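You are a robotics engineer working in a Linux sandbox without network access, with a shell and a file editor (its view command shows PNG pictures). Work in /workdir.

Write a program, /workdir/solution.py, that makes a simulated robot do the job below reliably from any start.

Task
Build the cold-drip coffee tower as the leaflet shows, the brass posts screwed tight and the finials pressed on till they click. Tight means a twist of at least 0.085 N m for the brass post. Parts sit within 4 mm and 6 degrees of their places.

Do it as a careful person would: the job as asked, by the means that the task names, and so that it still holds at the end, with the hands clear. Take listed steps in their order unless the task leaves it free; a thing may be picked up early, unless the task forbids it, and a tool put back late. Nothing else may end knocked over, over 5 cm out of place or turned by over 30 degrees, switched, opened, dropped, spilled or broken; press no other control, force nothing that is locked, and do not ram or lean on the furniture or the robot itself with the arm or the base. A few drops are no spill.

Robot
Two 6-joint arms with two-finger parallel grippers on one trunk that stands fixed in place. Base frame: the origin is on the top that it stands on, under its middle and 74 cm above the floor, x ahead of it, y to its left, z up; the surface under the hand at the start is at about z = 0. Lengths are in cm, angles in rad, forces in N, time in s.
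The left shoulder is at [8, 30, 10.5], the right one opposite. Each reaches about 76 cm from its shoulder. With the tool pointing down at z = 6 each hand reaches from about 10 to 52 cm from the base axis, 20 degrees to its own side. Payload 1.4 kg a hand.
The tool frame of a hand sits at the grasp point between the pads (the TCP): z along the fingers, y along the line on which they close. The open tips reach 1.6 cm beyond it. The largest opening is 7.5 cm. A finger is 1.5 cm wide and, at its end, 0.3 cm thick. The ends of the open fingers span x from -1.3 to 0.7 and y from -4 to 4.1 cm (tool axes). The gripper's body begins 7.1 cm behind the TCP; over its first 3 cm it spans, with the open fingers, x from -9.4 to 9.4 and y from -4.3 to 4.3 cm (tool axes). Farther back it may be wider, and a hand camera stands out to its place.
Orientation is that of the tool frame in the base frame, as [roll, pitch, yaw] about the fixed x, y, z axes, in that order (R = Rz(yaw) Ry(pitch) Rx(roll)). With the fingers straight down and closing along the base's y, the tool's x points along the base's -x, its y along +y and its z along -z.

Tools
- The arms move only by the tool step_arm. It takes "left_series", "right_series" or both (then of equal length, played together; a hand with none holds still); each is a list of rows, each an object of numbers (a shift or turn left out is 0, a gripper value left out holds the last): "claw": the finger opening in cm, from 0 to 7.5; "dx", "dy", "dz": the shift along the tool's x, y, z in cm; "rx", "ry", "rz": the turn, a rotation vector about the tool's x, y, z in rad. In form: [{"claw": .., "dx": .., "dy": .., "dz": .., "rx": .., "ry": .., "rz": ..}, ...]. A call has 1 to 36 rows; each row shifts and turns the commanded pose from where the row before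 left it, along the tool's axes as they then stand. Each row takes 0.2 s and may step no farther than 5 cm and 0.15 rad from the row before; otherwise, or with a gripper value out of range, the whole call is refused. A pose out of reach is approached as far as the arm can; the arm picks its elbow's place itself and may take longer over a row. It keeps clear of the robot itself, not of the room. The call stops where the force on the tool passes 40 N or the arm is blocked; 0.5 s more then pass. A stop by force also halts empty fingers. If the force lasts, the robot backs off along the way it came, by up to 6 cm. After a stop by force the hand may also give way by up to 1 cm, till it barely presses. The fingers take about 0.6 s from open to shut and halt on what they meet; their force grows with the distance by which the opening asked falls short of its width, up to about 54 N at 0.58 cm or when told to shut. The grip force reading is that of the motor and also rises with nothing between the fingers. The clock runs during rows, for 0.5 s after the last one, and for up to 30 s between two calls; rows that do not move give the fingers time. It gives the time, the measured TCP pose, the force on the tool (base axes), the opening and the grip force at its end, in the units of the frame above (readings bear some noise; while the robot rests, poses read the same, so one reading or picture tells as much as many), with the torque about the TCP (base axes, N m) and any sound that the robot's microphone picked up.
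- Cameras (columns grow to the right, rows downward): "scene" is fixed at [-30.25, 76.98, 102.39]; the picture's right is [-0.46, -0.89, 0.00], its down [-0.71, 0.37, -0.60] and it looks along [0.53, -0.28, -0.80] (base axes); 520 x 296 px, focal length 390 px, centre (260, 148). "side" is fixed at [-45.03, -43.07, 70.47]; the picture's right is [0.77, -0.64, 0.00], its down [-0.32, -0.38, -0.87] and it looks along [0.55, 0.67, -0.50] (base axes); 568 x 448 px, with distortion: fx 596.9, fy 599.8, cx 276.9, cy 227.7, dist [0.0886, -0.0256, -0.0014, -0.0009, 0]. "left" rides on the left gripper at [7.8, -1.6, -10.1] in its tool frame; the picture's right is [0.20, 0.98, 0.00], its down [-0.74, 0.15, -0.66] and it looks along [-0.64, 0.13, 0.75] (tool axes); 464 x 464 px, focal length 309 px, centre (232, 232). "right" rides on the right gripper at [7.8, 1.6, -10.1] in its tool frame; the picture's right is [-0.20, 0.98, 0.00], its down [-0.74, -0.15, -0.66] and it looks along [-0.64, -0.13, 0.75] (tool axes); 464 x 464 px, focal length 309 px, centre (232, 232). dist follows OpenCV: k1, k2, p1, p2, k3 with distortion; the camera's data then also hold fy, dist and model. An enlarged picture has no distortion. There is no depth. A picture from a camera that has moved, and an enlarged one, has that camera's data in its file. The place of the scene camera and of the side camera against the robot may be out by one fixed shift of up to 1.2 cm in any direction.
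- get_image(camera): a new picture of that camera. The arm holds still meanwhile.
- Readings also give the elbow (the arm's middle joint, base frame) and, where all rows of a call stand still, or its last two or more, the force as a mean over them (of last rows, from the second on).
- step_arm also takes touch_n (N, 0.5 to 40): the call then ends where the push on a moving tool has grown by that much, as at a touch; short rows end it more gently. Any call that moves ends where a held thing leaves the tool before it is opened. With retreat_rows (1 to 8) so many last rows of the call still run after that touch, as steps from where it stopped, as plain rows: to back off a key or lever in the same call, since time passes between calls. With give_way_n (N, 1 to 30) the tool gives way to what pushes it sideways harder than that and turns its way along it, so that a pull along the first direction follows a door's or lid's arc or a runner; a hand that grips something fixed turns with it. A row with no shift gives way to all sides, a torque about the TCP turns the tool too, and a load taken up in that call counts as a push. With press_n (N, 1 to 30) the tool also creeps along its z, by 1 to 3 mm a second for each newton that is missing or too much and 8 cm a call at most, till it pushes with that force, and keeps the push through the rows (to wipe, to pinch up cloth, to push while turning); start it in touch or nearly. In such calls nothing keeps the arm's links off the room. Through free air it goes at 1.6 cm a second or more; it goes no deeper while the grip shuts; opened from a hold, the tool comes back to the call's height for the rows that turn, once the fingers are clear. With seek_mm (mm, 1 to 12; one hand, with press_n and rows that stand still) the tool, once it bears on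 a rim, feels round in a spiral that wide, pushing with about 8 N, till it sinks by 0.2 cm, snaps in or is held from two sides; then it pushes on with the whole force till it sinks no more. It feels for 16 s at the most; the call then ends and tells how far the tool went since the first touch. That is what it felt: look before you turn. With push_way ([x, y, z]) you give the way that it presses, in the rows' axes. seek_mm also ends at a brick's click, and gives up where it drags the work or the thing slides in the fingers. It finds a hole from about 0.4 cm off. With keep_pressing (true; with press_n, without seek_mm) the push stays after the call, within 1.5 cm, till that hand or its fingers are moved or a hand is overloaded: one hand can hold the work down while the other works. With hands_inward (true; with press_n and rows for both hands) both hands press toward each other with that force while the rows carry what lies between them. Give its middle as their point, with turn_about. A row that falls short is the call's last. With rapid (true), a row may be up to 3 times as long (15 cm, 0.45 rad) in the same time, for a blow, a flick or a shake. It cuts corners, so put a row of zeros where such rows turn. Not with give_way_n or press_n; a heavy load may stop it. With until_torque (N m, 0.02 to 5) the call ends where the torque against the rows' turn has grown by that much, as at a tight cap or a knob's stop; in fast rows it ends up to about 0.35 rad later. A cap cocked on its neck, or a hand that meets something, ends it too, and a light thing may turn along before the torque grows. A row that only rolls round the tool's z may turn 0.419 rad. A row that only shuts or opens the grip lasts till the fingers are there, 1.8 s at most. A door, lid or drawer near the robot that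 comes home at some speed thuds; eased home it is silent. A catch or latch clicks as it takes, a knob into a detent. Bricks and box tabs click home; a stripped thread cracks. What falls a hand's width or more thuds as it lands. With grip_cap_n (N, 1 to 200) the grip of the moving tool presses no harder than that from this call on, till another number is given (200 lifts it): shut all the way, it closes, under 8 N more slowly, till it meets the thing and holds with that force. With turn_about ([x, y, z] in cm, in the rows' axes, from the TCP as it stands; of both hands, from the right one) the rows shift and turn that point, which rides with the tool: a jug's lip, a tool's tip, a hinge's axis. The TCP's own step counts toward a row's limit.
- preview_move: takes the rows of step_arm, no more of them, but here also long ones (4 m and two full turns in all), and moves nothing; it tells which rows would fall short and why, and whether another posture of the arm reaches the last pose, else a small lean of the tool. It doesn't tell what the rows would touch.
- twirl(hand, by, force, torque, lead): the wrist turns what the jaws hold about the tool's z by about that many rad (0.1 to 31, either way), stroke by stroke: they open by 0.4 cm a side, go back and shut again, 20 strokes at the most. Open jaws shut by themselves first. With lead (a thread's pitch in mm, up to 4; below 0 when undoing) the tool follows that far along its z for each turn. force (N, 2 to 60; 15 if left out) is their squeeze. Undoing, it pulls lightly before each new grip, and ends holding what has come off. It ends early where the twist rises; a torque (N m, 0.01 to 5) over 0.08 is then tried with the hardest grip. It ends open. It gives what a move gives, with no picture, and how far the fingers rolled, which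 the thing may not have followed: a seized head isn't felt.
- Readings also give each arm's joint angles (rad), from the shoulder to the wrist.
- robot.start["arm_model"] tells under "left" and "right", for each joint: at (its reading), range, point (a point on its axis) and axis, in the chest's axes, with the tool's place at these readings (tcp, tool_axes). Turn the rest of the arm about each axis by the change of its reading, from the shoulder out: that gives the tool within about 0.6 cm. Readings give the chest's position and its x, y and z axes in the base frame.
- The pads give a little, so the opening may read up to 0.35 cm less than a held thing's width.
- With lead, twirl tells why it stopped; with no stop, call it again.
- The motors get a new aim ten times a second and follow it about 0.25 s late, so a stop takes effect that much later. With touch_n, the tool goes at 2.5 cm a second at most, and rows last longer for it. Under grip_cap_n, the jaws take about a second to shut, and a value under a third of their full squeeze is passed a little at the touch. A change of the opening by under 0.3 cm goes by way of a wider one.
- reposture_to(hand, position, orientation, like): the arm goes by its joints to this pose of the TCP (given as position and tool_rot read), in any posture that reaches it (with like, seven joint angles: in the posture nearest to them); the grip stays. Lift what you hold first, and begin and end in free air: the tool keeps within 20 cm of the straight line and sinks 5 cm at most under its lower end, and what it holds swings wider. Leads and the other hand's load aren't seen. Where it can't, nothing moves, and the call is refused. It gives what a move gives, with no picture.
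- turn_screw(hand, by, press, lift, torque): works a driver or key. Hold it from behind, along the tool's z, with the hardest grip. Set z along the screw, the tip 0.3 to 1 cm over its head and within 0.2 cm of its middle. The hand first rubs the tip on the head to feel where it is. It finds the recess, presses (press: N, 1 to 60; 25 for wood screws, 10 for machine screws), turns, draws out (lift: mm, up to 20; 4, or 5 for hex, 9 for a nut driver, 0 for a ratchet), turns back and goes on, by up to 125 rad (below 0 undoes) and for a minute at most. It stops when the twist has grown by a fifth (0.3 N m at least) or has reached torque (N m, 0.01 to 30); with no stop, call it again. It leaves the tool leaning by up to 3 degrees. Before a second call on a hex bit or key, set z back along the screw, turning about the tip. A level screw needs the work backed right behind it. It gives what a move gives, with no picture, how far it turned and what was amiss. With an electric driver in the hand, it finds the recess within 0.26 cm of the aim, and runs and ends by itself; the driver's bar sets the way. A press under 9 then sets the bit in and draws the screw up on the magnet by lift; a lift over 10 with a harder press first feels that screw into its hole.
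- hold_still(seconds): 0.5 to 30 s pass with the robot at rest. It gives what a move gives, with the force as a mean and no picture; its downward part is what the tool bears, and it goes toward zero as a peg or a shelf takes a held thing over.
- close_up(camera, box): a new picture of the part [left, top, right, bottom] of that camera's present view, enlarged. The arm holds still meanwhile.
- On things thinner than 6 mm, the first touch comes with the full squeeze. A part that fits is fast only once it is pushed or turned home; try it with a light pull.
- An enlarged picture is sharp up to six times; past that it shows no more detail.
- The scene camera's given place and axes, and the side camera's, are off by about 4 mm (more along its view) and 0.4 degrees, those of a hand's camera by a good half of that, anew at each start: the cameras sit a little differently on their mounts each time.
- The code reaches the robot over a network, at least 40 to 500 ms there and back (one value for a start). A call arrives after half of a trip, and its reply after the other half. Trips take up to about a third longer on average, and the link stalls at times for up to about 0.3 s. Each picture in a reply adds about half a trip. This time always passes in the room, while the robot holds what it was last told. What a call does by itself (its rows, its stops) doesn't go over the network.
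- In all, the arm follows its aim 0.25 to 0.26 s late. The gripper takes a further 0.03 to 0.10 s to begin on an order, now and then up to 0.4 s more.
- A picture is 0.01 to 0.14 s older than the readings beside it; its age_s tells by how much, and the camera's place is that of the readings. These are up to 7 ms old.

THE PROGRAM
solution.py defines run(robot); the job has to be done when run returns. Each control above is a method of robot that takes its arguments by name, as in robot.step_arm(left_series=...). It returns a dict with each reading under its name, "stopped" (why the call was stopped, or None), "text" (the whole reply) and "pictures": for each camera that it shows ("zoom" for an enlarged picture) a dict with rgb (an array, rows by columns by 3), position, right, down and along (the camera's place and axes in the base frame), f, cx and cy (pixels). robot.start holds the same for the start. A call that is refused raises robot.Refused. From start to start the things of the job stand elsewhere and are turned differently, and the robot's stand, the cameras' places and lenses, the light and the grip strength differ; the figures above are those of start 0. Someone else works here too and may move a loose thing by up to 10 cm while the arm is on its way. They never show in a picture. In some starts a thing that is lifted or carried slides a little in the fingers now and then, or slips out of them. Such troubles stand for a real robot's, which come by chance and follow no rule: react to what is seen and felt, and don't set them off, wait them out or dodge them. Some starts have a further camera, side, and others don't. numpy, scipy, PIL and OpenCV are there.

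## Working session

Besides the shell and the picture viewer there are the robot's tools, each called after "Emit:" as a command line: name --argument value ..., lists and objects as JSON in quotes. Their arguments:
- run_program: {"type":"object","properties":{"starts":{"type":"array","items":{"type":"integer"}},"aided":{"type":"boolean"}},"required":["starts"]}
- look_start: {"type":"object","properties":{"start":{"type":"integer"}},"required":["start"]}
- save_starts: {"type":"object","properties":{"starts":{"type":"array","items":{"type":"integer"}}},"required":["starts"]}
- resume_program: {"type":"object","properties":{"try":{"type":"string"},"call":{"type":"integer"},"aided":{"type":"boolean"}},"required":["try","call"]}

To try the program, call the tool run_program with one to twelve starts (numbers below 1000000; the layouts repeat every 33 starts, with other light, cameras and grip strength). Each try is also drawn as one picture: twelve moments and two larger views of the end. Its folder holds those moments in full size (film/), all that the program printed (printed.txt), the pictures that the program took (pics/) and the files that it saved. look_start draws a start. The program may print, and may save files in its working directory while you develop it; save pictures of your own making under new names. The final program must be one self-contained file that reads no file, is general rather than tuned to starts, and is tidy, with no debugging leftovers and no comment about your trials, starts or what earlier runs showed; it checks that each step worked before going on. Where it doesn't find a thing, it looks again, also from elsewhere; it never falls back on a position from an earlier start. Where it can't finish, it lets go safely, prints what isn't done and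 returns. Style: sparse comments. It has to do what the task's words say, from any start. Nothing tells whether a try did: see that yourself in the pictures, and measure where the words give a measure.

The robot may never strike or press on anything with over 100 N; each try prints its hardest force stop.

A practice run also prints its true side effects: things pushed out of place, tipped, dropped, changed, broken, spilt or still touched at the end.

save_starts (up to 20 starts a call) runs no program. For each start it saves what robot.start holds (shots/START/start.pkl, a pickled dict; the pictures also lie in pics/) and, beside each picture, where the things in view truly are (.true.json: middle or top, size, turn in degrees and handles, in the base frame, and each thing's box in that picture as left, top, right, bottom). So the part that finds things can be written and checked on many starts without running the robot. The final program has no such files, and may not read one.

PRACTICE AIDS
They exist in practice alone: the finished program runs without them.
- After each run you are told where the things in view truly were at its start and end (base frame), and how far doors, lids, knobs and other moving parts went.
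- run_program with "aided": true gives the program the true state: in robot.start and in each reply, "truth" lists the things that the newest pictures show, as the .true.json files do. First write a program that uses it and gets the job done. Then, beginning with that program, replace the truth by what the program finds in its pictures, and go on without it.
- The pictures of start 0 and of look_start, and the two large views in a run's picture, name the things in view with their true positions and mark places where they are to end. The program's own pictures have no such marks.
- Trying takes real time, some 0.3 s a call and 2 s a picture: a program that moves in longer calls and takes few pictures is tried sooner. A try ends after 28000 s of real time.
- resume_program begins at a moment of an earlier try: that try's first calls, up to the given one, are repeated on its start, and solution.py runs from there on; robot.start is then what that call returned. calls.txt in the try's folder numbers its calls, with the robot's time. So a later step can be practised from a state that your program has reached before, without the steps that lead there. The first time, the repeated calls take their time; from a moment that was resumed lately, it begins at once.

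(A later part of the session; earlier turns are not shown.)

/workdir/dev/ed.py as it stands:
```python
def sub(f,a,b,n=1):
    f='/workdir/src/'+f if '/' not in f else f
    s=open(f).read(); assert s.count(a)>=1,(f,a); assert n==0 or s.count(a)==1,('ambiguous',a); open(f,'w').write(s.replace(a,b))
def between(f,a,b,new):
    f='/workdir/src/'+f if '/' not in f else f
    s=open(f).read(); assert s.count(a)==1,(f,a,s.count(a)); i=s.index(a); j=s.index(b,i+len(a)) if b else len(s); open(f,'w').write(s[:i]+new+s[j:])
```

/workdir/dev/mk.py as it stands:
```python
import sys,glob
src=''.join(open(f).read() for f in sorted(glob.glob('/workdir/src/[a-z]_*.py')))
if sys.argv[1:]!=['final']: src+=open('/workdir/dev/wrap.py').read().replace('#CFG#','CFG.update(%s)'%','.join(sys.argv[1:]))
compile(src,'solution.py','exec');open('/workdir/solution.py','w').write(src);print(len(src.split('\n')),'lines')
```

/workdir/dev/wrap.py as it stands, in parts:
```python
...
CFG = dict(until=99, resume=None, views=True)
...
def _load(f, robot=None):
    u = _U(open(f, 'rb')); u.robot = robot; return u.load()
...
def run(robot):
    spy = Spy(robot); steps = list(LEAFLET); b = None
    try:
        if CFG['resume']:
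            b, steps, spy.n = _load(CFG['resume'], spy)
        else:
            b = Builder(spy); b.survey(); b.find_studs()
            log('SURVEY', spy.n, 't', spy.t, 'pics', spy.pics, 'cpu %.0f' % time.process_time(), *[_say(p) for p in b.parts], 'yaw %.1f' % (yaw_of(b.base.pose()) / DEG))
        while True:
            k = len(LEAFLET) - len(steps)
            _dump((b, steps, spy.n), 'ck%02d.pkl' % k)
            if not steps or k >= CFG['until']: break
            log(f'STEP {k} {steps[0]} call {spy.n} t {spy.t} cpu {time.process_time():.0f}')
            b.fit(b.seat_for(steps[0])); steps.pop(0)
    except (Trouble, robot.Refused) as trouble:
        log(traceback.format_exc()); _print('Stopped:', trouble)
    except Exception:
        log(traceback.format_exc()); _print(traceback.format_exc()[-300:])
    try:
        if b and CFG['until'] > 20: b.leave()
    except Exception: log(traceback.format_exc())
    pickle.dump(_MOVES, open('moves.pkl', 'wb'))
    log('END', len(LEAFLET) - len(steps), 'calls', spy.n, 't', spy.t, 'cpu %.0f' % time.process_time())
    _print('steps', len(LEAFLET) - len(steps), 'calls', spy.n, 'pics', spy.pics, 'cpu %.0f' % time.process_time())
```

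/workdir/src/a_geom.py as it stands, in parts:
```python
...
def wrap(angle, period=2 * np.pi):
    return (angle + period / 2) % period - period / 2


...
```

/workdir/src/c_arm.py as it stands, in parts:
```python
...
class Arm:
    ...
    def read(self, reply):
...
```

```bash
cd /workdir; cut -c1-260 runs/020_start0/log.txt | grep -v '^   [0-9]* t[0-9]' | head -170
```

```text
   8 look scene f930 cpu4.4 REJECTED MISSING wide spreader filter
   9 look left f309 cpu0.7 baseL:0.89/45 beakeL:0.78/100 finiaL:0.82/100 finiaL:0.85/100 MISSING wide spreader filter
   10 look right f309 cpu0.1 REJECTED MISSING wide spreader filter
 > peek    70
   12 look left f309 cpu0.8 baseL:0.83/68 deckL:0.83/100 deckL:0.84/100 finiaL:0.87/100 brassL:0.74/100 brassL:0.74/74 brassL:0.81/70 blackL:0.75/66 blackL:0.81/29 blackL:0.98/22 valveL:0.77/100 MISSING wide spreader filter
 > peek    70
   14 look right f309 cpu2.1 baseL:0.88/83 deckL:0.83/100 collaL:0.68/70 lidL:0.83/88 beakeL:0.77/74 narroL:0.81/36 finiaL:0.83/100 finiaL:0.75/100 brassL:0.74/100 brassL:0.71/70 brassL:0.88/67 
 > peek    70
   16 look left f309 cpu0.4 baseL:0.83/56 deckL:0.86/100 deckL:0.82/100 finiaL:0.89/100 brassL:0.71/100 brassL:0.75/82 brassL:0.78/78 blackL:0.77/100 blackL:0.78/70 blackL:0.76/57 valveL:0.76/100 
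 > peek    70
   18 look right f309 cpu0.5 baseL:0.89/62 deckL:0.88/31 deckL:0.89/16 collaL:0.88/72 lidL:0.84/100 wideL:0.77/46 spreaL:0.76/100 finiaL:0.91/100 finiaL:0.91/100 brassL:0.80/100 brassL:0.71/100 brassL:0.82/77 blackL:0.78/100 blackL:0.67/74 blackL:0.83/70 valve
SURVEY 18 t 25.9 pics 12 cpu 11 Part(base [36.32 36.97 -0.02] tilt 0.1) Part(deck [35.93 60.17  1.4 ] tilt 0.1) Part(deck [41.9  76.13  1.38] tilt 0.2) Part(collar [ 8.94  6.73 -0.02] tilt 0.2) Part(lid [20.42 29.05 -0.02] tilt 0.1) Part(beaker [44.94 17.5   0
STEP 0 brass call 18 t 25.9 cpu 11
 > plan  Place(brass [41.82 37.    2.7 ]) 
 < plan [St(l brass h39 lean22 cost0.2 at [20.08 44.81  0.76]) .. St(l brass h12 lean22 cost0.5 at [41.82 37.    2.7 ])]  cpu2.2
 > take St(l brass h39 lean22 cost0.2 at [20.08 44.81  0.76])
   20 look left f309 cpu0.6 baseB:0.85/49 deckL:0.83/82 deckL:0.88/64 finiaL:0.84/100 brassL:0.73/95 brassL:0.76/100 brassL:0.77/100 blackL:0.79/47 blackL:0.69/85 blackL:0.77/89 valveL:0.80/77 
 > set_down St(l brass h12 lean22 cost0.5 at [41.86 36.98  2.7 ])
   25 look left f309 cpu0.3 baseB:0.96/20 deckL:0.81/10 finiaL:0.83/100 brassH:0.82/64 
      held est-true [ 0.1   0.09 -0.06] tilt est 1.4 true 1 true [41.9, 37.0, 15.4]
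   28 look left f772 cpu0.3 baseB:0.49/23 brassH:0.79/28 
      held est-true [0.06 0.04 0.02] tilt est 0.6 true 1 true [41.9, 36.9, 9.8]
 < line_up None off [ 0.01 -0.05  1.2 ] h 1.20 tilt 0.6 cpu0.4
 < lower  off [-0.2  -0.01  0.79] h 0.93 tilt 0.1 cpu0.0
 < twist None off [-0.01  0.    0.46] h 0.46 tilt 0.1 cpu0.0
 < lower True off [ 0.16  0.04 -0.05] h -0.01 tilt 0.4 cpu0.0
 > confirm left Part(brass [41.89 36.98  2.72] tilt 0.2) Place(brass [41.89 36.98  2.72])
   36 look left f309 cpu0.3 baseB:0.97/15 deckL:0.58/7 finiaL:0.83/100 brassB:0.81/95 
 < confirm None miss [ 0.16  0.04 -0.22] tilt 0.9 cpu0.3
 > tighten Part(brass [42.04 37.03  2.5 ] tilt 0.7)
 > plan_strokes Part(brass [42.04 37.03  2.5 ] tilt 0.7)
 < plan_strokes St(l brass h61 lean0 cost1.0 at [42.05 37.03  2.5 ])[121.04 -78.96]  cpu0.3
   38 look left f309 cpu0.3 baseB:0.86/56 deckL:0.85/69 finiaL:0.76/100 brassB:0.79/100 
 > confirm left Part(brass [41.84 36.97  2.39] tilt 0.2) Place(brass [41.84 36.96  2.39])
   69 look left f309 cpu0.2 baseB:0.88/59 deckL:0.85/60 finiaL:0.78/100 brassB:0.82/100 
 < confirm None miss [0.03 0.04 0.09] tilt 0.3 cpu0.3
STEP 1 brass call 69 t 177.5 cpu 17
 > plan  Place(brass [33.64 41.68  2.74]) 
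 < plan [St(l brass h39 lean22 cost0.3 at [18.68 50.07  0.79]) .. St(l brass h24 lean22 cost0.4 at [33.64 41.68  2.74])]  cpu1.7
 > take St(l brass h39 lean22 cost0.3 at [18.68 50.07  0.79])
   71 look left f309 cpu0.4 baseB:0.88/26 deckL:0.83/87 deckL:0.85/86 brassL:0.76/93 brassL:0.77/100 blackL:0.75/40 blackL:0.73/83 valveL:0.84/71 
 > set_down St(l brass h24 lean22 cost0.4 at [33.64 41.68  2.74])
   76 look left f309 cpu0.5 baseB:0.85/39 deckL:0.84/91 deckL:0.86/86 finiaL:0.90/42 finiaL:0.84/100 brassB:0.80/100 brassH:0.82/65 
      held est-true [-0.07 -0.    0.02] tilt est 1.4 true 0 true [33.6, 41.6, 15.1]
   79 look left f772 cpu0.3 baseB:0.69/31 deckL:0.78/7 brassH:0.80/28 
      held est-true [-0.02  0.08 -0.03] tilt est 0.4 true 1 true [33.6, 41.6, 10.0]
 < line_up None off [-0.05 -0.04  1.33] h 1.33 tilt 0.4 cpu0.4
 < lower  off [-0.23 -0.02  0.75] h 1.02 tilt 0.3 cpu0.0
 < twist None off [-0.02  0.04  0.73] h 0.73 tilt 0.1 cpu0.0
 < lower True off [-0.02  0.05 -0.06] h 0.01 tilt 0.0 cpu0.0
 > confirm left Part(brass [33.61 41.69  2.75] tilt 0.3) Place(brass [33.61 41.68  2.75])
   89 look left f309 cpu0.3 baseB:0.83/34 deckL:0.86/90 deckL:0.87/87 finiaL:0.84/100 brassB:0.79/100 brassB:0.86/100 
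 < confirm None miss [ 0.06  0.07 -0.23] tilt 1.3 cpu0.3
 > tighten Part(brass [33.64 41.77  2.51] tilt 1.1)
 > plan_strokes Part(brass [33.64 41.77  2.51] tilt 1.1)
 < plan_strokes St(l brass h63 lean0 cost0.6 at [33.65 41.78  2.51])[143.07 -56.93]  cpu0.3
   91 look left f309 cpu0.4 baseB:0.84/57 deckL:0.82/59 deckL:0.83/61 finiaL:0.78/77 brassB:0.80/100 brassB:0.78/100 brassL:0.83/42 
 > confirm left Part(brass [33.55 41.69  2.42] tilt 0.3) Place(brass [33.55 41.68  2.42])
   122 look left f309 cpu0.4 baseB:0.85/59 deckL:0.81/55 deckL:0.82/50 finiaL:0.79/90 brassB:0.80/100 brassB:0.83/100 brassL:0.84/43 
 < confirm None miss [-0.01  0.03  0.04] tilt 0.2 cpu0.4
STEP 2 brass call 122 t 331.2 cpu 23
 > plan  Place(brass [33.61 32.18  2.7 ]) 
 < plan [St(l brass h57 lean22 cost0.3 at [17.2  55.44  0.79]) .. St(l brass h6 lean22 cost0.3 at [33.61 32.18  2.7 ])]  cpu1.1
 > take St(l brass h57 lean22 cost0.3 at [17.2  55.44  0.79])
   124 look left f309 cpu0.3 deckL:0.85/100 deckL:0.89/59 brassL:0.72/95 blackL:0.71/65 valveL:0.81/100 
 > set_down St(l brass h6 lean22 cost0.3 at [33.62 32.19  2.7 ])
   129 look left f309 cpu0.6 baseB:0.83/54 deckL:0.86/24 beakeL:0.63/75 finiaL:0.64/61 finiaL:0.80/100 brassB:0.89/27 brassB:0.78/100 brassH:0.74/67 
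      held est-true [-0.33 -9.45  6.87] tilt est 1.5 true 0 true [33.7, 41.7, 8.3]
   132 look left f776 cpu0.4 baseB:0.59/46 brassB:0.76/16 brassH:0.74/28 
      held est-true [-0.25 -9.67  1.56] tilt est 0.3 true 0 true [33.7, 41.7, 8.3]
   134 look left f772 cpu0.3 baseB:0.60/46 brassB:0.68/15 brassH:0.73/28 
      held est-true [-0.16 -9.55  1.55] tilt est 0.4 true 0 true [33.7, 41.7, 8.3]
 < line_up None off [-0.05  0.01  1.24] h 1.24 tilt 0.4 cpu0.8
 < lower  off [-0.11  0.    0.04] h 0.16 tilt 0.2 cpu0.0
 > confirm left Part(brass [33.58 32.19  2.71] tilt 0.2) Place(brass [33.57 32.19  2.71])
   142 look left f309 cpu0.2 baseB:0.82/49 deckL:0.83/20 beakeL:0.64/75 finiaL:0.80/100 brassB:0.80/69 brassB:0.79/100 brassB:0.70/95 
 < confirm None miss [ 0.08  0.01 -0.06] tilt 0.9 cpu0.3
 > tighten Part(brass [33.6  32.18  2.65] tilt 0.8)
 > plan_strokes Part(brass [33.6  32.18  2.65] tilt 0.8)
 < plan_strokes St(l brass h45 lean0 cost0.5 at [33.61 32.18  2.65])[124.51 -75.49]  cpu0.2
   144 look left f309 cpu0.2 baseB:0.82/84 deckL:0.82/46 beakeL:0.66/7 finiaL:0.77/63 finiaL:0.81/100 finiaL:0.94/50 brassB:0.85/11 brassB:0.78/35 brassB:0.72/100 
 > confirm left Part(brass [33.54 32.16  2.37] tilt 0.2) Place(brass [33.54 32.15  2.37])
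   175 look left f309 cpu0.3 baseB:0.81/87 deckL:0.83/33 beakeL:0.71/9 finiaL:0.74/81 finiaL:0.83/100 finiaL:0.90/55 brassB:0.80/12 brassB:0.78/28 brassB:0.79/100 
 < confirm None miss [-0.01 -0.02  0.22] tilt 0.2 cpu0.4
STEP 3 beaker call 175 t 481.2 cpu 29
 > plan  Place(beaker [36.29 36.91  1.24]) 
 < plan [St(l beaker h-18 lean4 cost0.8 at [45.04 17.5   0.02]) .. St(l beaker h-0 lean4 cost1.4 at [36.29 36.91  1.24])]  cpu1.4
 > take St(l beaker h-18 lean4 cost0.8 at [45.04 17.5   0.02])
   177 look left f309 cpu0.3 baseB:0.72/4 beakeL:0.69/100 finiaL:0.80/100 
 > set_down St(l beaker h-0 lean3 cost1.1 at [36.29 36.89  1.25])
   182 look left f309 cpu0.5 baseB:0.77/41 deckL:0.83/33 beakeH:0.82/88 finiaL:0.84/100 finiaL:0.52/100 brassB:0.43/100 brassB:0.73/90 brassB:0.85/69 
      held est-true [-0.04 -0.12  0.07] tilt est 14.9 true 15 true [35.1, 37.0, 18.9]
   185 look left f764 cpu0.5 beakeH:0.77/64 brassB:0.72/8 brassB:0.76/21 baseB:0.37/58 brassB:0.19/22 
      held est-true [-0.08 -0.06  0.07] tilt est 0.3 true 0 true [36.5, 36.9, 6.5]
   187 look left f768 cpu0.5 beakeH:0.76/64 brassB:0.69/9 brassB:0.76/19 baseB:0.33/57 brassB:0.18/22 
      held est-true [-0.15 -0.1   0.04] tilt est 0.1 true 0 true [36.5, 37.0, 6.5]
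 < line_up None off [0.09 0.01 1.59] h 1.59 tilt 0.1 cpu1.0
 < lower  off [-0.05 -0.03 -0.02] h 0.12 tilt 0.1 cpu0.0
 > confirm left Part(beaker [36.27 36.9   1.24] tilt 0.2) Place(beaker [36.27 36.9   1.24])
   197 look left f309 cpu0.3 baseB:0.66/44 deckL:0.82/34 beakeB:0.86/87 finiaL:0.87/100 finiaL:0.82/100 brassB:0.64/100 brassB:0.75/93 brassB:0.83/70 
 < confirm None miss [-0.05 -0.    0.06] tilt 0.1 cpu0.3
STEP 4 collar call 197 t 518.7 cpu 33
 > plan  Place(collar [36.21 36.9   7.95]) 
 < plan [St(l collar h-138 lean34 cost4.7 at [ 8.97  6.71 -0.01]) .. St(l collar h36 lean34 cost2.6 at [36.21 36.9   7.95])]  cpu1.9
 > take St(l collar h-138 lean34 cost4.7 at [ 8.97  6.71 -0.01])
   200 look left f309 cpu0.3 collaL:0.82/63 
 > set_down St(l collar h36 lean34 cost2.6 at [36.21 36.9   7.95])
   205 look left f309 cpu0.6 baseB:0.69/23 deckL:0.87/64 deckL:0.85/100 collaH:0.55/85 beakeB:0.74/53 finiaL:0.83/58 finiaL:0.79/100 brassB:0.74/75 brassB:0.74/93 brassB:0.81/34 
      held est-true [ 0.01  0.   -0.05] tilt est 0.9 true 0 true [36.1, 36.7, 16.0]
   208 look left f740 cpu0.5 collaH:0.50/72 beakeB:0.71/29 finiaL:0.78/70 brassB:0.73/15 brassB:0.73/60 baseB:0.40/21 
      held est-true [-0.13 -0.06 -0.04] tilt est 0.1 true 1 true [36.3, 36.9, 10.0]
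 < line_up None off [-0.03 -0.03  1.19] h 1.19 tilt 0.1 cpu0.6
 < lower  off [-0.05  0.07 -0.05] h 0.12 tilt 0.2 cpu0.0
 > confirm left Part(collar [36.21 36.88  7.93] tilt 0.1) Place(collar [36.21 36.88  7.93])
   216 look left f309 cpu0.3 baseB:0.90/7 deckL:0.87/62 deckL:0.84/100 collaB:0.78/71 beakeB:0.70/11 finiaL:0.86/41 finiaL:0.76/100 brassB:0.75/80 brassB:0.72/88 brassB:0.86/29 
 < confirm None miss [ 0.16  0.01 -0.16] tilt 0.7 cpu0.3
STEP 5 deck call 216 t 559.0 cpu 37
 > plan  Place(deck [36.26 36.87 11.59]) 
 < plan [St(l deck h27 lean22 cost0.8 at [36.   60.13  1.4 ]) .. St(l deck h48 lean22 cost0.4 at [36.26 36.87 11.59])]  cpu1.1
 > take St(l deck h27 lean22 cost0.8 at [36.   60.13  1.4 ])
   218 look left f309 cpu0.3 deckL:0.90/66 deckL:0.84/90 
 > set_down St(l deck h48 lean22 cost0.4 at [36.25 36.87 11.59])
   223 look left f309 cpu0.4 baseB:0.73/9 deckH:0.85/66 deckL:0.76/42 beakeB:0.91/5 brassB:0.54/17 
      held est-true [-0.07 -0.05  0.17] tilt est 0.5 true 0 true [36.1, 36.7, 16.4]
   226 look left f420 cpu0.6 baseB:0.73/8 deckH:0.81/68 deckL:0.85/27 beakeB:0.92/3 brassB:0.34/10 
      held est-true [-0.09 -0.04  0.07] tilt est 0.1 true 0 true [36.2, 36.9, 15.0]
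   228 look left f420 cpu0.4 baseB:0.68/9 deckH:0.80/68 deckL:0.86/28 beakeB:0.90/4 brassB:0.39/13 
      held est-true [-0.16 -0.1   0.04] tilt est 0.3 true 0 true [36.4, 37.0, 15.2]
 < line_up None off [-0.01  0.04  3.15] h 3.15 tilt 0.3 cpu1.1
 < lower  off [-0.06 -0.01  0.04] h 0.18 tilt 0.1 cpu0.1
 > confirm left Part(deck [36.25 36.87 11.59] tilt 0.2) Place(deck [36.25 36.86 11.59])
   240 look left f309 cpu0.4 baseB:0.94/2 deckB:0.85/63 deckL:0.86/43 collaB:0.71/21 brassB:0.67/18 brassB:0.56/16 
 < confirm None miss [-0.01  0.01  0.11] tilt 0.4 cpu0.4
END 6 calls 240 t 597.5 cpu 41
```

View /workdir/runs/020_start0/film.png

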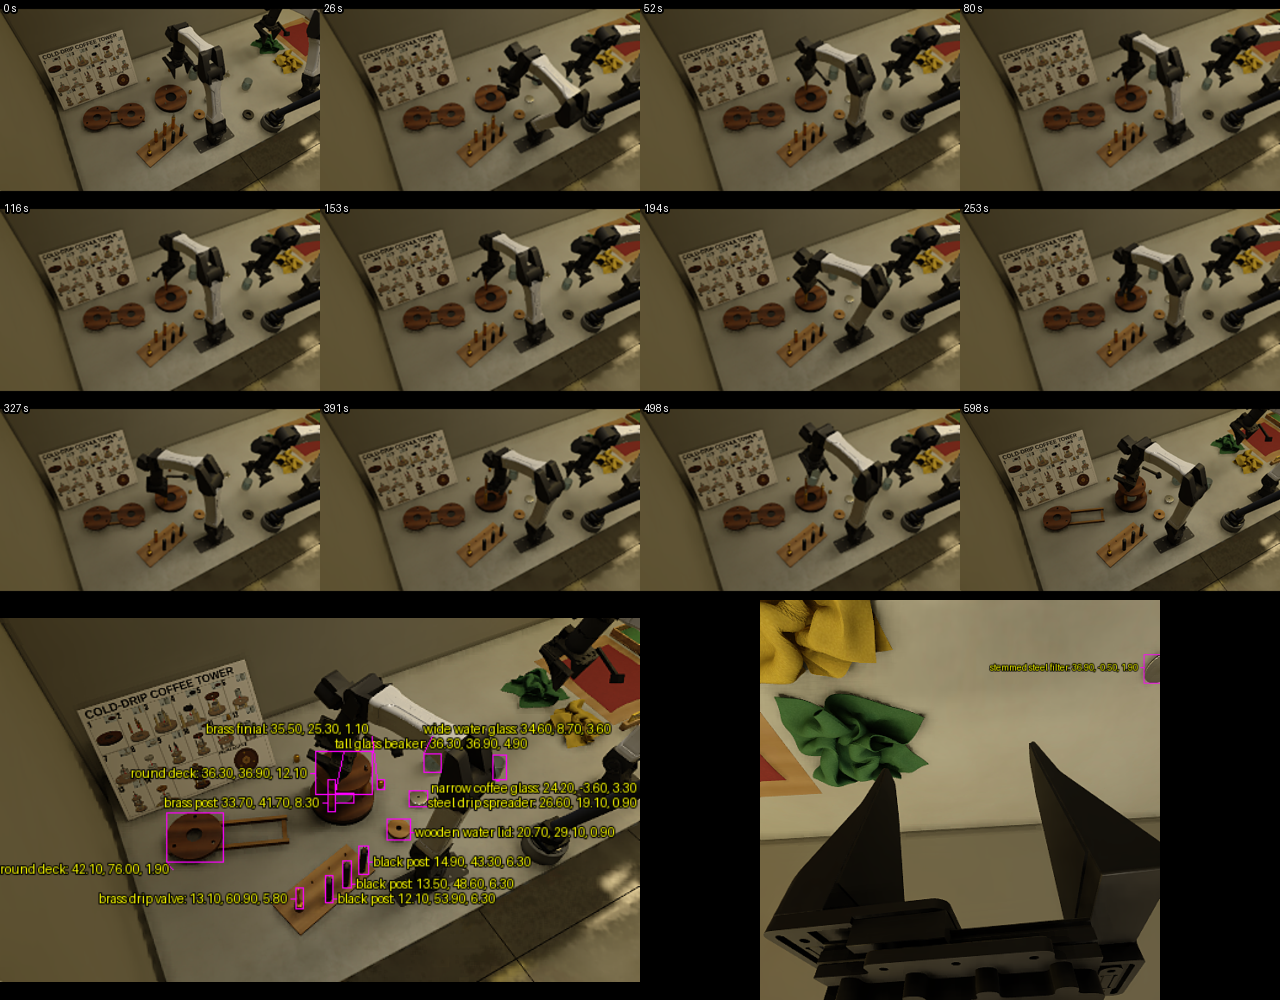

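```bash
cd /workdir; cut -c1-300 runs/020_start1/log.txt | grep -v '^   [0-9]* t[0-9]' | head -40; ls runs/020_start1/views; cat my/m.py my/crop.py
```

```text
   6 look scene f826 cpu3.7 REJECTED MISSING collar lid narrow spreader finial
   7 look left f309 cpu0.2 REJECTED MISSING collar lid narrow spreader finial
   8 look right f309 cpu0.0 REJECTED MISSING collar lid narrow spreader finial
 > peek    70
   10 look left f309 cpu1.1 baseL:0.97/8 deckL:0.90/70 deckL:0.87/74 beakeL:0.70/100 brassL:0.81/86 brassL:0.82/100 brassL:0.83/65 blackL:0.79/57 blackL:0.83/79 blackL:0.87/100 valveL:0.85/92 MISSING collar lid narrow spreader
 > peek    70
   12 look right f309 cpu3.0 baseL:0.88/97 deckL:0.75/55 deckL:0.88/53 beakeL:0.77/100 wideL:0.82/31 filteL:0.87/100 finiaL:0.88/47 finiaL:0.91/100 brassL:0.87/100 brassL:0.78/59 brassL:0.89/60 blackL:0.87/100 blackL:0.77/35 blackL:0.60/34 valveL:0.74/100 finiaL:0.40/78 MISSING collar lid narrow spr
 > peek    70
   14 look left f309 cpu1.6 deckL:0.89/86 deckL:0.87/87 brassL:0.86/87 brassL:0.83/86 brassL:0.85/92 blackL:0.80/61 blackL:0.84/100 blackL:0.88/94 finiaL:0.08/77 MISSING collar lid narrow spreader
 > peek    70
   16 look right f309 cpu3.0 baseL:0.92/100 deckL:0.90/100 deckL:0.89/100 beakeL:0.78/100 wideL:0.84/13 filteL:0.89/100 finiaL:0.93/55 finiaL:0.90/100 brassL:0.84/100 brassL:0.57/18 MISSING collar spreader
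 > peek   
   18 look left f309 cpu1.3 baseL:0.88/52 deckL:0.85/60 deckL:0.89/91 narroL:0.69/100 finiaL:0.79/76 brassL:0.79/61 brassL:0.83/100 brassL:0.81/73 blackL:0.84/100 blackL:0.86/80 blackL:0.87/100 valveL:0.79/93 MISSING collar spreader
 > peek   
   20 look left f309 cpu1.3 baseL:0.90/44 deckL:0.86/55 deckL:0.91/91 lidL:0.80/53 beakeL:0.66/24 narroL:0.72/78 finiaL:0.85/76 brassL:0.84/54 brassL:0.85/81 brassL:0.83/100 blackL:0.82/100 blackL:0.89/100 blackL:0.88/98 valveL:0.78/100 MISSING collar spreader
 > peek   
   22 look left f309 cpu1.4 baseL:0.89/93 deckL:0.88/21 lidL:0.86/70 beakeL:0.71/65 narroL:0.74/100 finiaL:0.90/100 brassL:0.77/50 MISSING collar spreader
 > peek   
   24 look left f309 cpu1.2 baseL:0.82/48 deckL:0.90/100 deckL:0.90/62 beakeL:0.62/58 brassL:0.88/30 brassL:0.94/12 blackL:0.87/100 blackL:0.82/52 blackL:0.81/42 valveL:0.73/48 MISSING collar spreader
 > lose Part(finial [40.76 67.21 -0.  ] tilt 0.0)
   28 look side f1668 cpu3.5 baseL:0.57/2 deckL:0.85/23 deckL:0.93/21 lidL:0.75/66 narroL:0.63/100 wideL:0.71/100 finiaL:0.90/100 brassL:0.89/44 brassL:0.85/93 brassL:0.78/91 blackL:0.88/100 blackL:0.84/100 blackL:0.82/100 valveL:0.80/51 finiaM:0.02/82 MISSING collar finial
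 > peek   
   30 look left f309 cpu0.7 deckL:0.92/5 deckL:0.88/92 brassL:0.86/61 blackL:0.78/44 valveL:0.85/97 MISSING collar
 > peek   
   32 look right f309 cpu1.2 baseL:0.91/100 deckL:0.92/100 deckL:0.88/100 lidL:0.82/100 beakeL:0.79/47 narroL:0.65/49 wideL:0.89/25 filteL:0.88/100 finiaL:0.92/100 finiaL:0.92/100 brassL:0.88/100 brassL:0.68/60 brassL:0.86/62 blackL:0.84/100 blackL:0.88/65 blackL:0.81/65 valveL:0.81/100 finiaL:0.25/
 > peek   
   34 look left f309 cpu0.7 baseL:0.93/51 deckL:0.87/80 deckL:0.92/76 lidL:0.80/41 beakeL:0.77/52 brassL:0.94/44 brassL:0.82/100 brassL:0.85/79 blackL:0.88/100 blackL:0.88/100 blackL:0.83/100 valveL:0.77/100 MISSING collar
 > peek   
   36 look left f309 cpu0.7 baseL:0.91/92 deckL:0.92/71 deckL:0.89/24 lidL:0.81/100 beakeL:0.76/100 brassL:0.82/75 brassL:0.78/100 brassL:0.87/68 blackL:0.85/100 blackL:0.82/91 blackL:0.99/10 MISSING collar
 > peek   
   38 look left f309 cpu0.9 baseL:0.95/15 deckL:0.89/74 deckL:0.91/97 beakeL:0.79/82 brassL:0.82/81 brassL:0.81/100 brassL:0.82/100 blackL:0.84/39 blackL:0.88/77 blackL:0.83/77 valveL:0.85/100 finiaL:0.01/100 MISSING collar
 > peek   
   40 look right f309 cpu0.7 baseL:0.93/23 lidL:0.83/75 narroL:0.69/41 spreaL:0.77/66 finiaL:0.95/100 MISSING collar
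 > lose Part(finial [35.86 61.48 -0.  ] tilt 0.0)
   44 look scene f820 cpu1.8 baseL:0.90/55 deckL:0.90/100 deckL:0.90/98 beakeL:0.53/8 narroL:0.64/100 wideL:0.65/100 spreaL:0.83/100 filteL:0.84/73 finiaL:0.90/100 brassL:0.84/100 brassL:0.88/100 brassL:0.86/94 blackL:0.87/100 blackL:0.83/100 blackL:0.85/100 valveL:0.84/60 finiaM:0.01/100 MISSING co
 > peek   
   46 look left f309 cpu0.8 deckL:0.91/68 brassL:0.83/62 blackL:0.83/65 valveL:0.85/100 MISSING collar finial
 > peek   
   48 look left f309 cpu1.0 deckL:0.86/36 deckL:0.92/94 brassL:0.84/74 brassL:0.77/42 blackL:0.98/18 blackL:0.86/100 valveL:0.78/100 MISSING collar finial
 > peek   
0006.jpg
0007.jpg
0008.jpg
0010.jpg
0012.jpg
0014.jpg
0016.jpg
0018.jpg
0020.jpg
0022.jpg
0024.jpg
0028.jpg
0030.jpg
0032.jpg
0034.jpg
0036.jpg
0038.jpg
0040.jpg
0044.jpg
0046.jpg
0048.jpg
0050.jpg
0052.jpg
0054.jpg
0056.jpg
0060.jpg
0062.jpg
0064.jpg
0066.jpg
import sys,glob,cv2,numpy as np
# usage: m.py out cols size files...
out,cols,size=sys.argv[1],int(sys.argv[2]),int(sys.argv[3]);fs=sys.argv[4:]
rows=(len(fs)+cols-1)//cols
ims=[]
for f in fs:
    im=cv2.imread(f);s=size/im.shape[1]
    im=cv2.resize(im,None,fx=s,fy=s,interpolation=cv2.INTER_AREA if s<1 else cv2.INTER_CUBIC)
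    cv2.putText(im,f.split('/')[-1][:-4],(3,14),0,0.5,(0,255,255),1);ims.append(im)
h=max(i.shape[0] for i in ims)
M=np.zeros((rows*h,cols*size,3),np.uint8)
for j,im in enumerate(ims): M[j//cols*h:j//cols*h+im.shape[0],j%cols*size:j%cols*size+im.shape[1]]=im[:,:size]
cv2.imwrite(out,M)
import sys,cv2,numpy as np
# crop.py out cols size file:x0,y0,x1,y1 ...
out,cols,size=sys.argv[1],int(sys.argv[2]),int(sys.argv[3]);ims=[]
for a in sys.argv[4:]:
    f,b=a.split(':');x0,y0,x1,y1=map(int,b.split(','));im=cv2.imread(f)[y0:y1,x0:x1];s=size/max(im.shape[:2])
    im=cv2.resize(im,None,fx=s,fy=s,interpolation=cv2.INTER_CUBIC);im=(255*(im/255.)**0.7).astype(np.uint8)
    M=np.zeros((size,size,3),np.uint8);M[:im.shape[0],:im.shape[1]]=im[:size,:size];cv2.putText(M,f.split('/')[-1][:-4],(3,14),0,0.5,(0,255,255),1);ims.append(M)
ims+=[ims[0]*0]*(-len(ims)%cols)
cv2.imwrite(out,np.vstack([np.hstack(ims[i:i+cols]) for i in range(0,len(ims),cols)]))
```

```bash
cd /workdir; for s in 3 4; do cut -c1-200 runs/020_start$s/log.txt | grep -E '^(STEP|##|SURVEY| < (line_up|lower|twist|confirm)|END)' ; done
```

```text
SURVEY 42 t 58.5 pics 26 cpu 25 Part(base [ 36.61 -12.94  -0.04] tilt 0.0) Part(deck [43.9  24.46  1.4 ] tilt 0.0) Part(deck [43.41  7.43  1.39] tilt 0.0) Part(collar [ 19.07 -22.93  -0.02] tilt 0.1) 
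STEP 0 brass call 42 t 58.5 cpu 25
 < line_up None off [ 0.08 -0.06  1.22] h 1.22 tilt 0.0 cpu1.4
 < lower  off [-0.15 -0.03  0.63] h 0.82 tilt 0.0 cpu0.0
 < twist None off [0.03 0.04 0.42] h 0.42 tilt 0.1 cpu0.0
 < lower True off [ 0.16  0.08 -0.12] h -0.09 tilt 0.2 cpu0.0
 < confirm None miss [ 0.09  0.04 -0.21] tilt 1.3 cpu0.7
 < confirm None miss [0.01 0.   0.  ] tilt 0.3 cpu0.4
STEP 1 brass call 98 t 199.9 cpu 34
 < line_up None off [-0.04  0.05  1.18] h 1.18 tilt 0.1 cpu0.9
 < lower True off [ 0.01  0.09 -0.02] h 0.04 tilt 0.1 cpu0.0
 < confirm None miss [ 0.03 -0.01 -0.03] tilt 0.4 cpu0.5
 < confirm None miss [-0.    0.02  0.05] tilt 0.1 cpu0.4
STEP 2 brass call 160 t 371.5 cpu 42
 < line_up None off [-0.1  -0.02  1.16] h 1.16 tilt 0.1 cpu0.8
 < lower  off [-0.23 -0.1   0.79] h 1.05 tilt 0.1 cpu0.0
 < twist None off [ 0.02 -0.02  0.74] h 0.74 tilt 0.3 cpu0.0
 < lower  off [ 0.   -0.   -0.01] h 0.09 tilt 0.1 cpu0.0
 < confirm None miss [ 0.06  0.   -0.1 ] tilt 0.9 cpu0.3
 < confirm None miss [-0.    0.    0.06] tilt 0.2 cpu0.8
STEP 3 beaker call 217 t 512.9 cpu 47
 < line_up None off [-0.07 -0.04  1.53] h 1.53 tilt 0.1 cpu2.3
 < lower  off [-0.05  0.09  0.01] h 0.15 tilt 0.0 cpu0.0
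 < confirm None miss [ 0.   -0.01  0.07] tilt 1.0 cpu0.4
STEP 4 collar call 242 t 550.5 cpu 53
 < line_up None off [-0.03  0.04  1.1 ] h 1.10 tilt 0.5 cpu0.5
 < lower True off [-0.05 -0.01 -0.01] h 0.07 tilt 0.1 cpu0.0
 < confirm None miss [ 0.02 -0.   -0.15] tilt 1.9 cpu0.4
STEP 5 deck call 259 t 577.2 cpu 57
 < line_up None off [-0.07 -0.03  3.02] h 3.02 tilt 0.2 cpu1.1
 < lower True off [0.05 0.02 0.04] h 0.10 tilt 0.1 cpu0.1
 < confirm None miss [0.01 0.09 0.06] tilt 0.1 cpu0.4
END 6 calls 282 t 610.6 cpu 61
SURVEY 20 t 33.0 pics 13 cpu 11 Part(base [36.55 -2.78 -0.02] tilt 0.0) Part(deck [43.58 34.22  1.42] tilt 0.1) Part(deck [38.78 17.92  1.39] tilt 0.2) Part(collar [12.96  1.95 -0.03] tilt 0.2) Part(l
STEP 0 brass call 20 t 33.0 cpu 11
 < line_up None off [0.01 0.09 1.09] h 1.09 tilt 0.6 cpu0.9
 < lower  off [-0.19  0.26  0.53] h 0.74 tilt 0.1 cpu0.0
 < twist None off [-0.02  0.15  0.3 ] h 0.30 tilt 0.4 cpu0.0
 < lower True off [ 0.11  0.07 -0.07] h -0.07 tilt 0.1 cpu0.0
 < confirm None miss [ 0.19  0.07 -0.27] tilt 1.5 cpu0.4
 < confirm None miss [-0.02  0.08  0.1 ] tilt 0.3 cpu0.3
STEP 1 brass call 82 t 205.1 cpu 18
 < line_up None off [ 0.03 -0.03  1.37] h 1.37 tilt 0.2 cpu0.7
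 < lower  off [-0.07  0.06  0.02] h 0.18 tilt 0.2 cpu0.0
 < confirm None miss [-0.03  0.02  0.19] tilt 0.4 cpu0.4
 < confirm None miss [0.03 0.01 0.04] tilt 0.5 cpu0.3
STEP 2 brass call 141 t 368.5 cpu 25
 < line_up None off [-0.04  0.07  1.22] h 1.22 tilt 0.1 cpu1.0
 < lower True off [-0.06 -0.03 -0.01] h 0.06 tilt 0.3 cpu0.0
 < confirm None miss [ 0.04 -0.08 -0.2 ] tilt 1.3 cpu0.2
 < confirm None miss [-0.01  0.    0.09] tilt 0.2 cpu0.4
STEP 3 beaker call 198 t 518.8 cpu 31
 < line_up None off [-0.1  -0.08  1.55] h 1.55 tilt 0.2 cpu1.8
 < lower True off [-0.07 -0.06 -0.03] h -0.03 tilt 0.1 cpu0.0
 < confirm None miss [-0.01 -0.01  0.01] tilt 0.2 cpu0.3
STEP 4 collar call 222 t 558.7 cpu 37
 < line_up None off [0.02 0.05 0.98] h 0.98 tilt 0.4 cpu0.6
 < lower True off [-0.02 -0.09  0.01] h 0.04 tilt 0.2 cpu0.0
 < confirm None miss [ 0.1  -0.09 -0.22] tilt 1.0 cpu0.3
STEP 5 deck call 241 t 596.5 cpu 41
 < line_up None off [ 0.03 -0.02  2.78] h 2.78 tilt 0.1 cpu0.5
 < lower True off [-0.07  0.09  0.1 ] h 0.17 tilt 0.3 cpu0.1
 < confirm None miss [-0.08 -0.01  0.14] tilt 0.2 cpu0.4
END 6 calls 260 t 629.9 cpu 45
```

```bash
cd /workdir; python - <<'E'
exec(open('/workdir/dev/ed.py').read())
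sub('dev/wrap.py',"""            b, steps, spy.n = _load(CFG['resume'], spy)
""","""            S = int(os.getcwd().split('start')[-1].split('_')[0]); run_, k = CFG['resume'][S]
            b, steps, spy.n = _load('/workdir/runs/%03d_start%d/ck%02d.pkl' % (run_, S, k), spy)
""")
E
python dev/mk.py 'resume={0:(20,6),3:(20,6),4:(20,6)}'; tail -3 runs/020_start0/calls.txt
```

```text
2098 lines
238 595.7 s step_arm
239 597.5 s step_arm
240 597.9 s get_image
```

Emit:
resume_program --try "020_start0" --call 240 --aided true

```text
start 0: the program ran to its end; ended at 693 s after 69 calls; force stops 0; side effects: none; picture: runs/021_start0/film.png
truly, at the start (base frame, cm): tall glass beaker middle [45.0, 17.7, 3.7], turned -52.0 degrees; beaker collar middle [9.2, 7.0, 0.9], turned -1.0 degrees; narrow coffee glass middle [24.2, -3.6, 3.3], turned 74.0 degrees; stemmed steel filter middle [36.9, -0.5, 1.9], turned -89.0 degrees; steel drip spreader middle [26.6, 19.1, 0.9], turned -132.0 degrees; wide water glass middle [34.6, 8.7, 3.6], turned -28.0 degrees; wooden water lid middle [20.7, 29.1, 0.9], turned 51.0 degrees; brass drip valve middle [13.1, 60.9, 5.8], turned -75.0 degrees; round deck middle [36.1, 60.1, 1.9], turned -111.0 degrees; round deck middle [42.1, 76.0, 1.9], turned -111.0 degrees; black post middle [14.9, 43.3, 6.3], turned -75.0 degrees; black post middle [13.5, 48.6, 6.3], turned -75.0 degrees; black post middle [12.1, 53.9, 6.3], turned -75.0 degrees; brass post middle [20.3, 44.8, 6.7], turned -75.0 degrees; brass finial middle [35.5, 25.3, 1.1], turned -102.0 degrees; brass post middle [18.9, 50.1, 6.7], turned -75.0 degrees
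truly, at the end (base frame, cm): tall glass beaker middle [45.1, 17.7, 3.7], turned -52.0 degrees; beaker collar middle [9.2, 7.0, 0.9], turned -1.0 degrees; narrow coffee glass middle [36.3, 36.9, 4.5], turned 176.0 degrees; stemmed steel filter middle [36.9, -0.5, 1.9], turned -89.0 degrees; steel drip spreader middle [26.6, 19.1, 0.9], turned -132.0 degrees; wide water glass middle [34.6, 8.7, 3.6], turned -28.0 degrees; wooden water lid middle [20.7, 29.1, 0.9], turned 51.0 degrees; brass drip valve middle [13.1, 60.9, 5.8], turned -75.0 degrees; round deck middle [36.1, 60.1, 1.9], turned -111.0 degrees; round deck middle [42.1, 76.0, 1.9], turned -111.0 degrees; black post middle [14.9, 43.3, 6.3], turned -75.0 degrees; black post middle [13.5, 48.6, 6.3], turned -75.0 degrees; black post middle [12.1, 53.9, 6.3], turned -75.0 degrees; brass post middle [42.0, 37.0, 8.3], turned -101.0 degrees; brass finial middle [35.5, 25.3, 1.1], turned -102.0 degrees; brass post middle [33.7, 41.7, 8.3], turned -90.0 degrees
Stopped: the fingers missed the narrow
steps 6 calls 309 pics 16 cpu 24
```

```bash
cd /workdir; ls runs/021_start0; head -5 runs/021_start0/calls.txt; cut -c1-250 runs/021_start0/log.txt | head -60; grep -A14 '^STEP 3' runs/020_start0/log.txt | cut -c1-250
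```

```text
calls.txt
ck06.pkl
film
film.png
log.txt
looks
moves.pkl
pics
printed.txt
solution.py
views
1 1.5 s step_arm
2 3.2 s step_arm
3 3.5 s close_up
4 4.0 s close_up
5 4.3 s close_up
STEP 6 narrow call 240 t 0 cpu 1
 > plan  Place(narrow [36.28 36.89 11.11]) 
 < plan [St(l narrow h-60 lean22 cost0.6 at [24.08 -3.89  0.  ]) .. St(l narrow h12 lean22 cost0.4 at [36.28 36.89 11.11])]  cpu0.6
 > take St(l narrow h-60 lean22 cost0.6 at [24.08 -3.89  0.  ])
   241 t563 step r n4   [30.15, -29.89, 21.33] F [-0.1, -0.5, 0.1] Tz 0.03 w 7.52 0.0  
   242 t565 step l n25 claw 7.2  [43.19, 42.41, 36.21] F [-0.1, -0.4, -2.4] Tz -0.02 w 7.22 0.0  left hand out of reach, approached as far as the arm can: row 2 (row 2: joint 4 at its end (1 is at the shoulder); short by 1.3 cm and 0.07 rad)
## the left arm was stopped: out of reach; trying again
 > plan  Place(narrow [36.28 36.89 11.11]) 
 < plan [St(l narrow h-72 lean22 cost0.6 at [24.08 -3.89  0.  ]) .. St(l narrow h12 lean22 cost0.4 at [36.28 36.89 11.11])]  cpu0.7
 > take St(l narrow h-72 lean22 cost0.6 at [24.08 -3.89  0.  ])
   243 t569 step l n16 claw 7.2  [23.2, -2.73, 14.46] F [2.6, -3.4, 2.3] Tz -0.03 w 7.22 0.0  
   244 look left f309 cpu0.4 narroL:0.66/100 filteL:0.74/100 
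   245 t573 step l n9   [23.87, -3.11, 5.76] F [0.6, 0.0, 1.4] Tz 0.01 w 7.22 0.0  
   246 t575 step l n1 claw 0.0 {'grip_cap_n': 25} [23.9, -3.14, 5.65] F [1.9, -1.7, 3.1] Tz 0.03 w 4.74 21.0  
   247 t577 step l n7   [23.97, -3.05, 14.94] F [-2.7, 3.8, -3.2] Tz -0.02 w 4.74 20.9  
 > set_down St(l narrow h30 lean22 cost0.4 at [36.29 36.89 11.1 ])
   248 t581 step l n16   [35.95, 36.58, 21.52] F [2.3, -0.2, 0.7] Tz -0.05 w 4.74 20.6  
   249 look left f309 cpu0.5 baseB:0.98/5 deckL:0.82/94 narroH:0.52/86 finiaL:0.79/100 brassB:0.66/16 brassB:0.63/16 deckB:0.19/65 collaB:0.35/26 
      held est-true [-0.03  0.02 -0.  ] tilt est 0.6 true 0 true [36.3, 36.9, 19.5]
   250 t584 step l n4   [35.91, 36.5, 19.51] F [2.1, 0.7, 1.7] Tz -0.03 w 4.74 20.9  
   251 t585 step l n5   [35.89, 36.53, 18.44] F [3.2, 0.7, 1.4] Tz -0.06 w 4.74 21.2  
   252 look left f718 cpu0.6 narroH:0.45/48 brassB:0.60/6 brassB:0.54/8 deckB:0.10/52 collaB:0.15/20 brassB:0.05/13 
      held est-true [-0.06 -0.01  0.12] tilt est 0.3 true 1 true [36.2, 36.9, 16.3]
   253 t587 step l n2   [36.01, 36.36, 18.38] F [-1.5, 1.4, -1.4] Tz -0.01 w 4.74 20.9  
   254 look left f714 cpu0.6 narroH:0.49/48 deckB:0.09/51 collaB:0.18/21 brassB:0.36/7 brassB:0.36/5 brassB:0.03/13 
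      held est-true [-0.04  0.03  0.05] tilt est 0.2 true 1 true [36.3, 36.8, 16.3]
 < line_up None off [-0.05 -0.04  1.95] h 1.95 tilt 0.2 cpu1.3
   255 t590 step l n4   [36.03, 36.59, 17.98] F [2.7, 0.7, 0.1] Tz 0.0 w 4.74 20.7  
   256 t592 step l n4   [36.03, 36.55, 17.72] F [3.9, 0.9, 2.2] Tz 0.03 w 4.74 20.9  
   257 t593 step l n5   [36.02, 36.6, 16.92] F [3.6, 0.7, 2.0] Tz 0.0 w 4.74 21.3  
   258 t595 step l n4   [35.98, 36.5, 16.44] F [3.1, 0.8, 1.5] Tz -0.01 w 4.74 20.3  
   259 t596 step l n2   [36.0, 36.52, 16.21] F [2.1, 1.2, 0.7] Tz 0.01 w 4.74 21.2  
 < lower True off [-0.03 -0.02 -0.21] h -0.21 tilt 0.3 cpu0.1
   260 t597 step l n1 claw 6.4  [36.02, 36.57, 16.22] F [2.8, 1.7, 0.9] Tz -0.02 w 6.46 0.1  heard: thud
   261 t599 step l n5   [36.16, 36.61, 21.63] F [-4.0, -0.3, -2.1] Tz 0.02 w 6.46 0.1  
 > confirm left Part(narrow [36.3  36.87 11.11] tilt 0.1) Place(narrow [36.3  36.88 11.11])
   262 look left f309 cpu0.5 baseB:0.96/4 deckL:0.82/92 finiaL:0.79/100 brassB:0.84/17 brassB:0.63/16 deckB:0.18/64 collaB:0.19/25 narroB:0.16/93 
 > peek   None 45
   263 t602 step l n8   [37.26, 29.54, 22.42] F [2.8, 0.3, 4.0] Tz -0.04 w 6.46 0.1  
   264 look left f309 cpu0.5 finiaL:0.79/100 brassB:0.79/15 deckB:0.14/57 collaB:0.16/13 narroB:0.20/87 brassB:0.15/16 
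 > peek   None 45
   265 t605 step l n5   [32.95, 30.63, 22.74] F [-2.3, 0.7, -3.7] Tz -0.04 w 6.46 0.1  
   266 look left f309 cpu0.5 baseB:0.86/18 deckL:0.81/75 finiaL:0.82/100 finiaL:0.80/44 brassB:0.74/17 brassB:0.74/17 deckB:0.18/95 collaB:0.12/12 narroB:0.12/74 brassB:0.14/39 
 > lose Part(narrow [36.34 36.9  11.11] tilt 0.1)
## the narrow does not sit in its place; trying again
 > peek   
   267 t608 step l n5   [29.19, 21.95, 18.79] F [4.2, -0.8, 2.7] Tz -0.08 w 6.46 0.1  
   268 look left f309 cpu1.2 baseB:0.80/81 deckL:0.80/72 lidL:0.82/21 finiaL:0.84/100 finiaL:0.97/42 finiaL:0.86/100 brassB:0.81/42 brassB:0.88/29 deckB:0.17/65 beakeB:0.31/18 brassB:0.18/56 
 > plan  Place(narrow [36.35 36.91 11.11]) 
 < plan [St(l narrow h-12 lean28 cost0.7 at [45.05 17.54  0.01]) .. St(l narrow h12 lean28 cost0.4 at [36.35 36.91 11.11])]  cpu0.7
 > take St(l narrow h-12 lean28 cost0.7 at [45.05 17.54  0.01])
   269 t613 step l n8 claw 7.2  [44.68, 17.86, 14.65] F [0.8, -0.2, 1.7] Tz 0.03 w 7.22 0.0  
   270 look left f309 cpu0.8 finiaL:0.84/100 wideL:0.17/82 
## the narrow has to be taken in another way; trying again
 > plan  Place(narrow [36.35 36.91 11.11]) 
 < plan [St(l narrow h-60 lean34 cost0.6 at [34.45  8.48  0.02]) .. St(l narrow h12 lean34 cost0.4 at [36.35 36.91 11.11])]  cpu0.9
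 > take St(l narrow h-60 lean34 cost0.6 at [34.45  8.48  0.02])
   271 t617 step l n9 claw 7.2  [34.33, 8.95, 14.63] F [3.7, -0.9, 1.8] Tz 0.05 w 7.22 0.0  
   272 look left f309 cpu1.2 narroL:0.96/6 filteL:0.64/100 wideL:0.12/79 
## the narrow has to be taken in another way; trying again
STEP 3 beaker call 175 t 481.2 cpu 29
 > plan  Place(beaker [36.29 36.91  1.24]) 
 < plan [St(l beaker h-18 lean4 cost0.8 at [45.04 17.5   0.02]) .. St(l beaker h-0 lean4 cost1.4 at [36.29 36.91  1.24])]  cpu1.4
 > take St(l beaker h-18 lean4 cost0.8 at [45.04 17.5   0.02])
   176 t487 step l n14 claw 7.5  [43.85, 17.9, 16.98] F [-4.5, 1.3, -2.0] Tz 0.0 w 7.5 0.0  
   177 look left f309 cpu0.3 baseB:0.72/4 beakeL:0.69/100 finiaL:0.80/100 
   178 t490 step l n9   [44.96, 17.53, 7.66] F [6.5, -1.3, 1.0] Tz 0.03 w 7.5 0.1  
   179 t492 step l n1 claw 0.0 {'grip_cap_n': 25} [45.0, 17.46, 7.67] F [5.0, -1.2, 0.1] Tz -0.02 w 5.49 27.2  
   180 t494 step l n7   [43.86, 18.16, 16.78] F [4.8, -1.8, 2.0] Tz 0.04 w 5.49 26.6  
 > set_down St(l beaker h-0 lean3 cost1.1 at [36.29 36.89  1.25])
   181 t498 step l n11   [34.33, 36.72, 22.55] F [-0.4, 0.7, 0.6] Tz -0.03 w 5.49 27.0  
   182 look left f309 cpu0.5 baseB:0.77/41 deckL:0.83/33 beakeH:0.82/88 finiaL:0.84/100 finiaL:0.52/100 brassB:0.43/100 brassB:0.73/90 brassB:0.85/69 
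      held est-true [-0.04 -0.12  0.07] tilt est 14.9 true 15 true [35.1, 37.0, 18.9]
   183 t501 step l n9   [36.56, 36.82, 12.02] F [2.8, 1.3, 0.3] Tz 0.0 w 5.49 26.4  
   184 t503 step l n5   [36.55, 36.83, 10.32] F [0.0, 0.2, 1.3] Tz -0.07 w 5.49 26.1  
```

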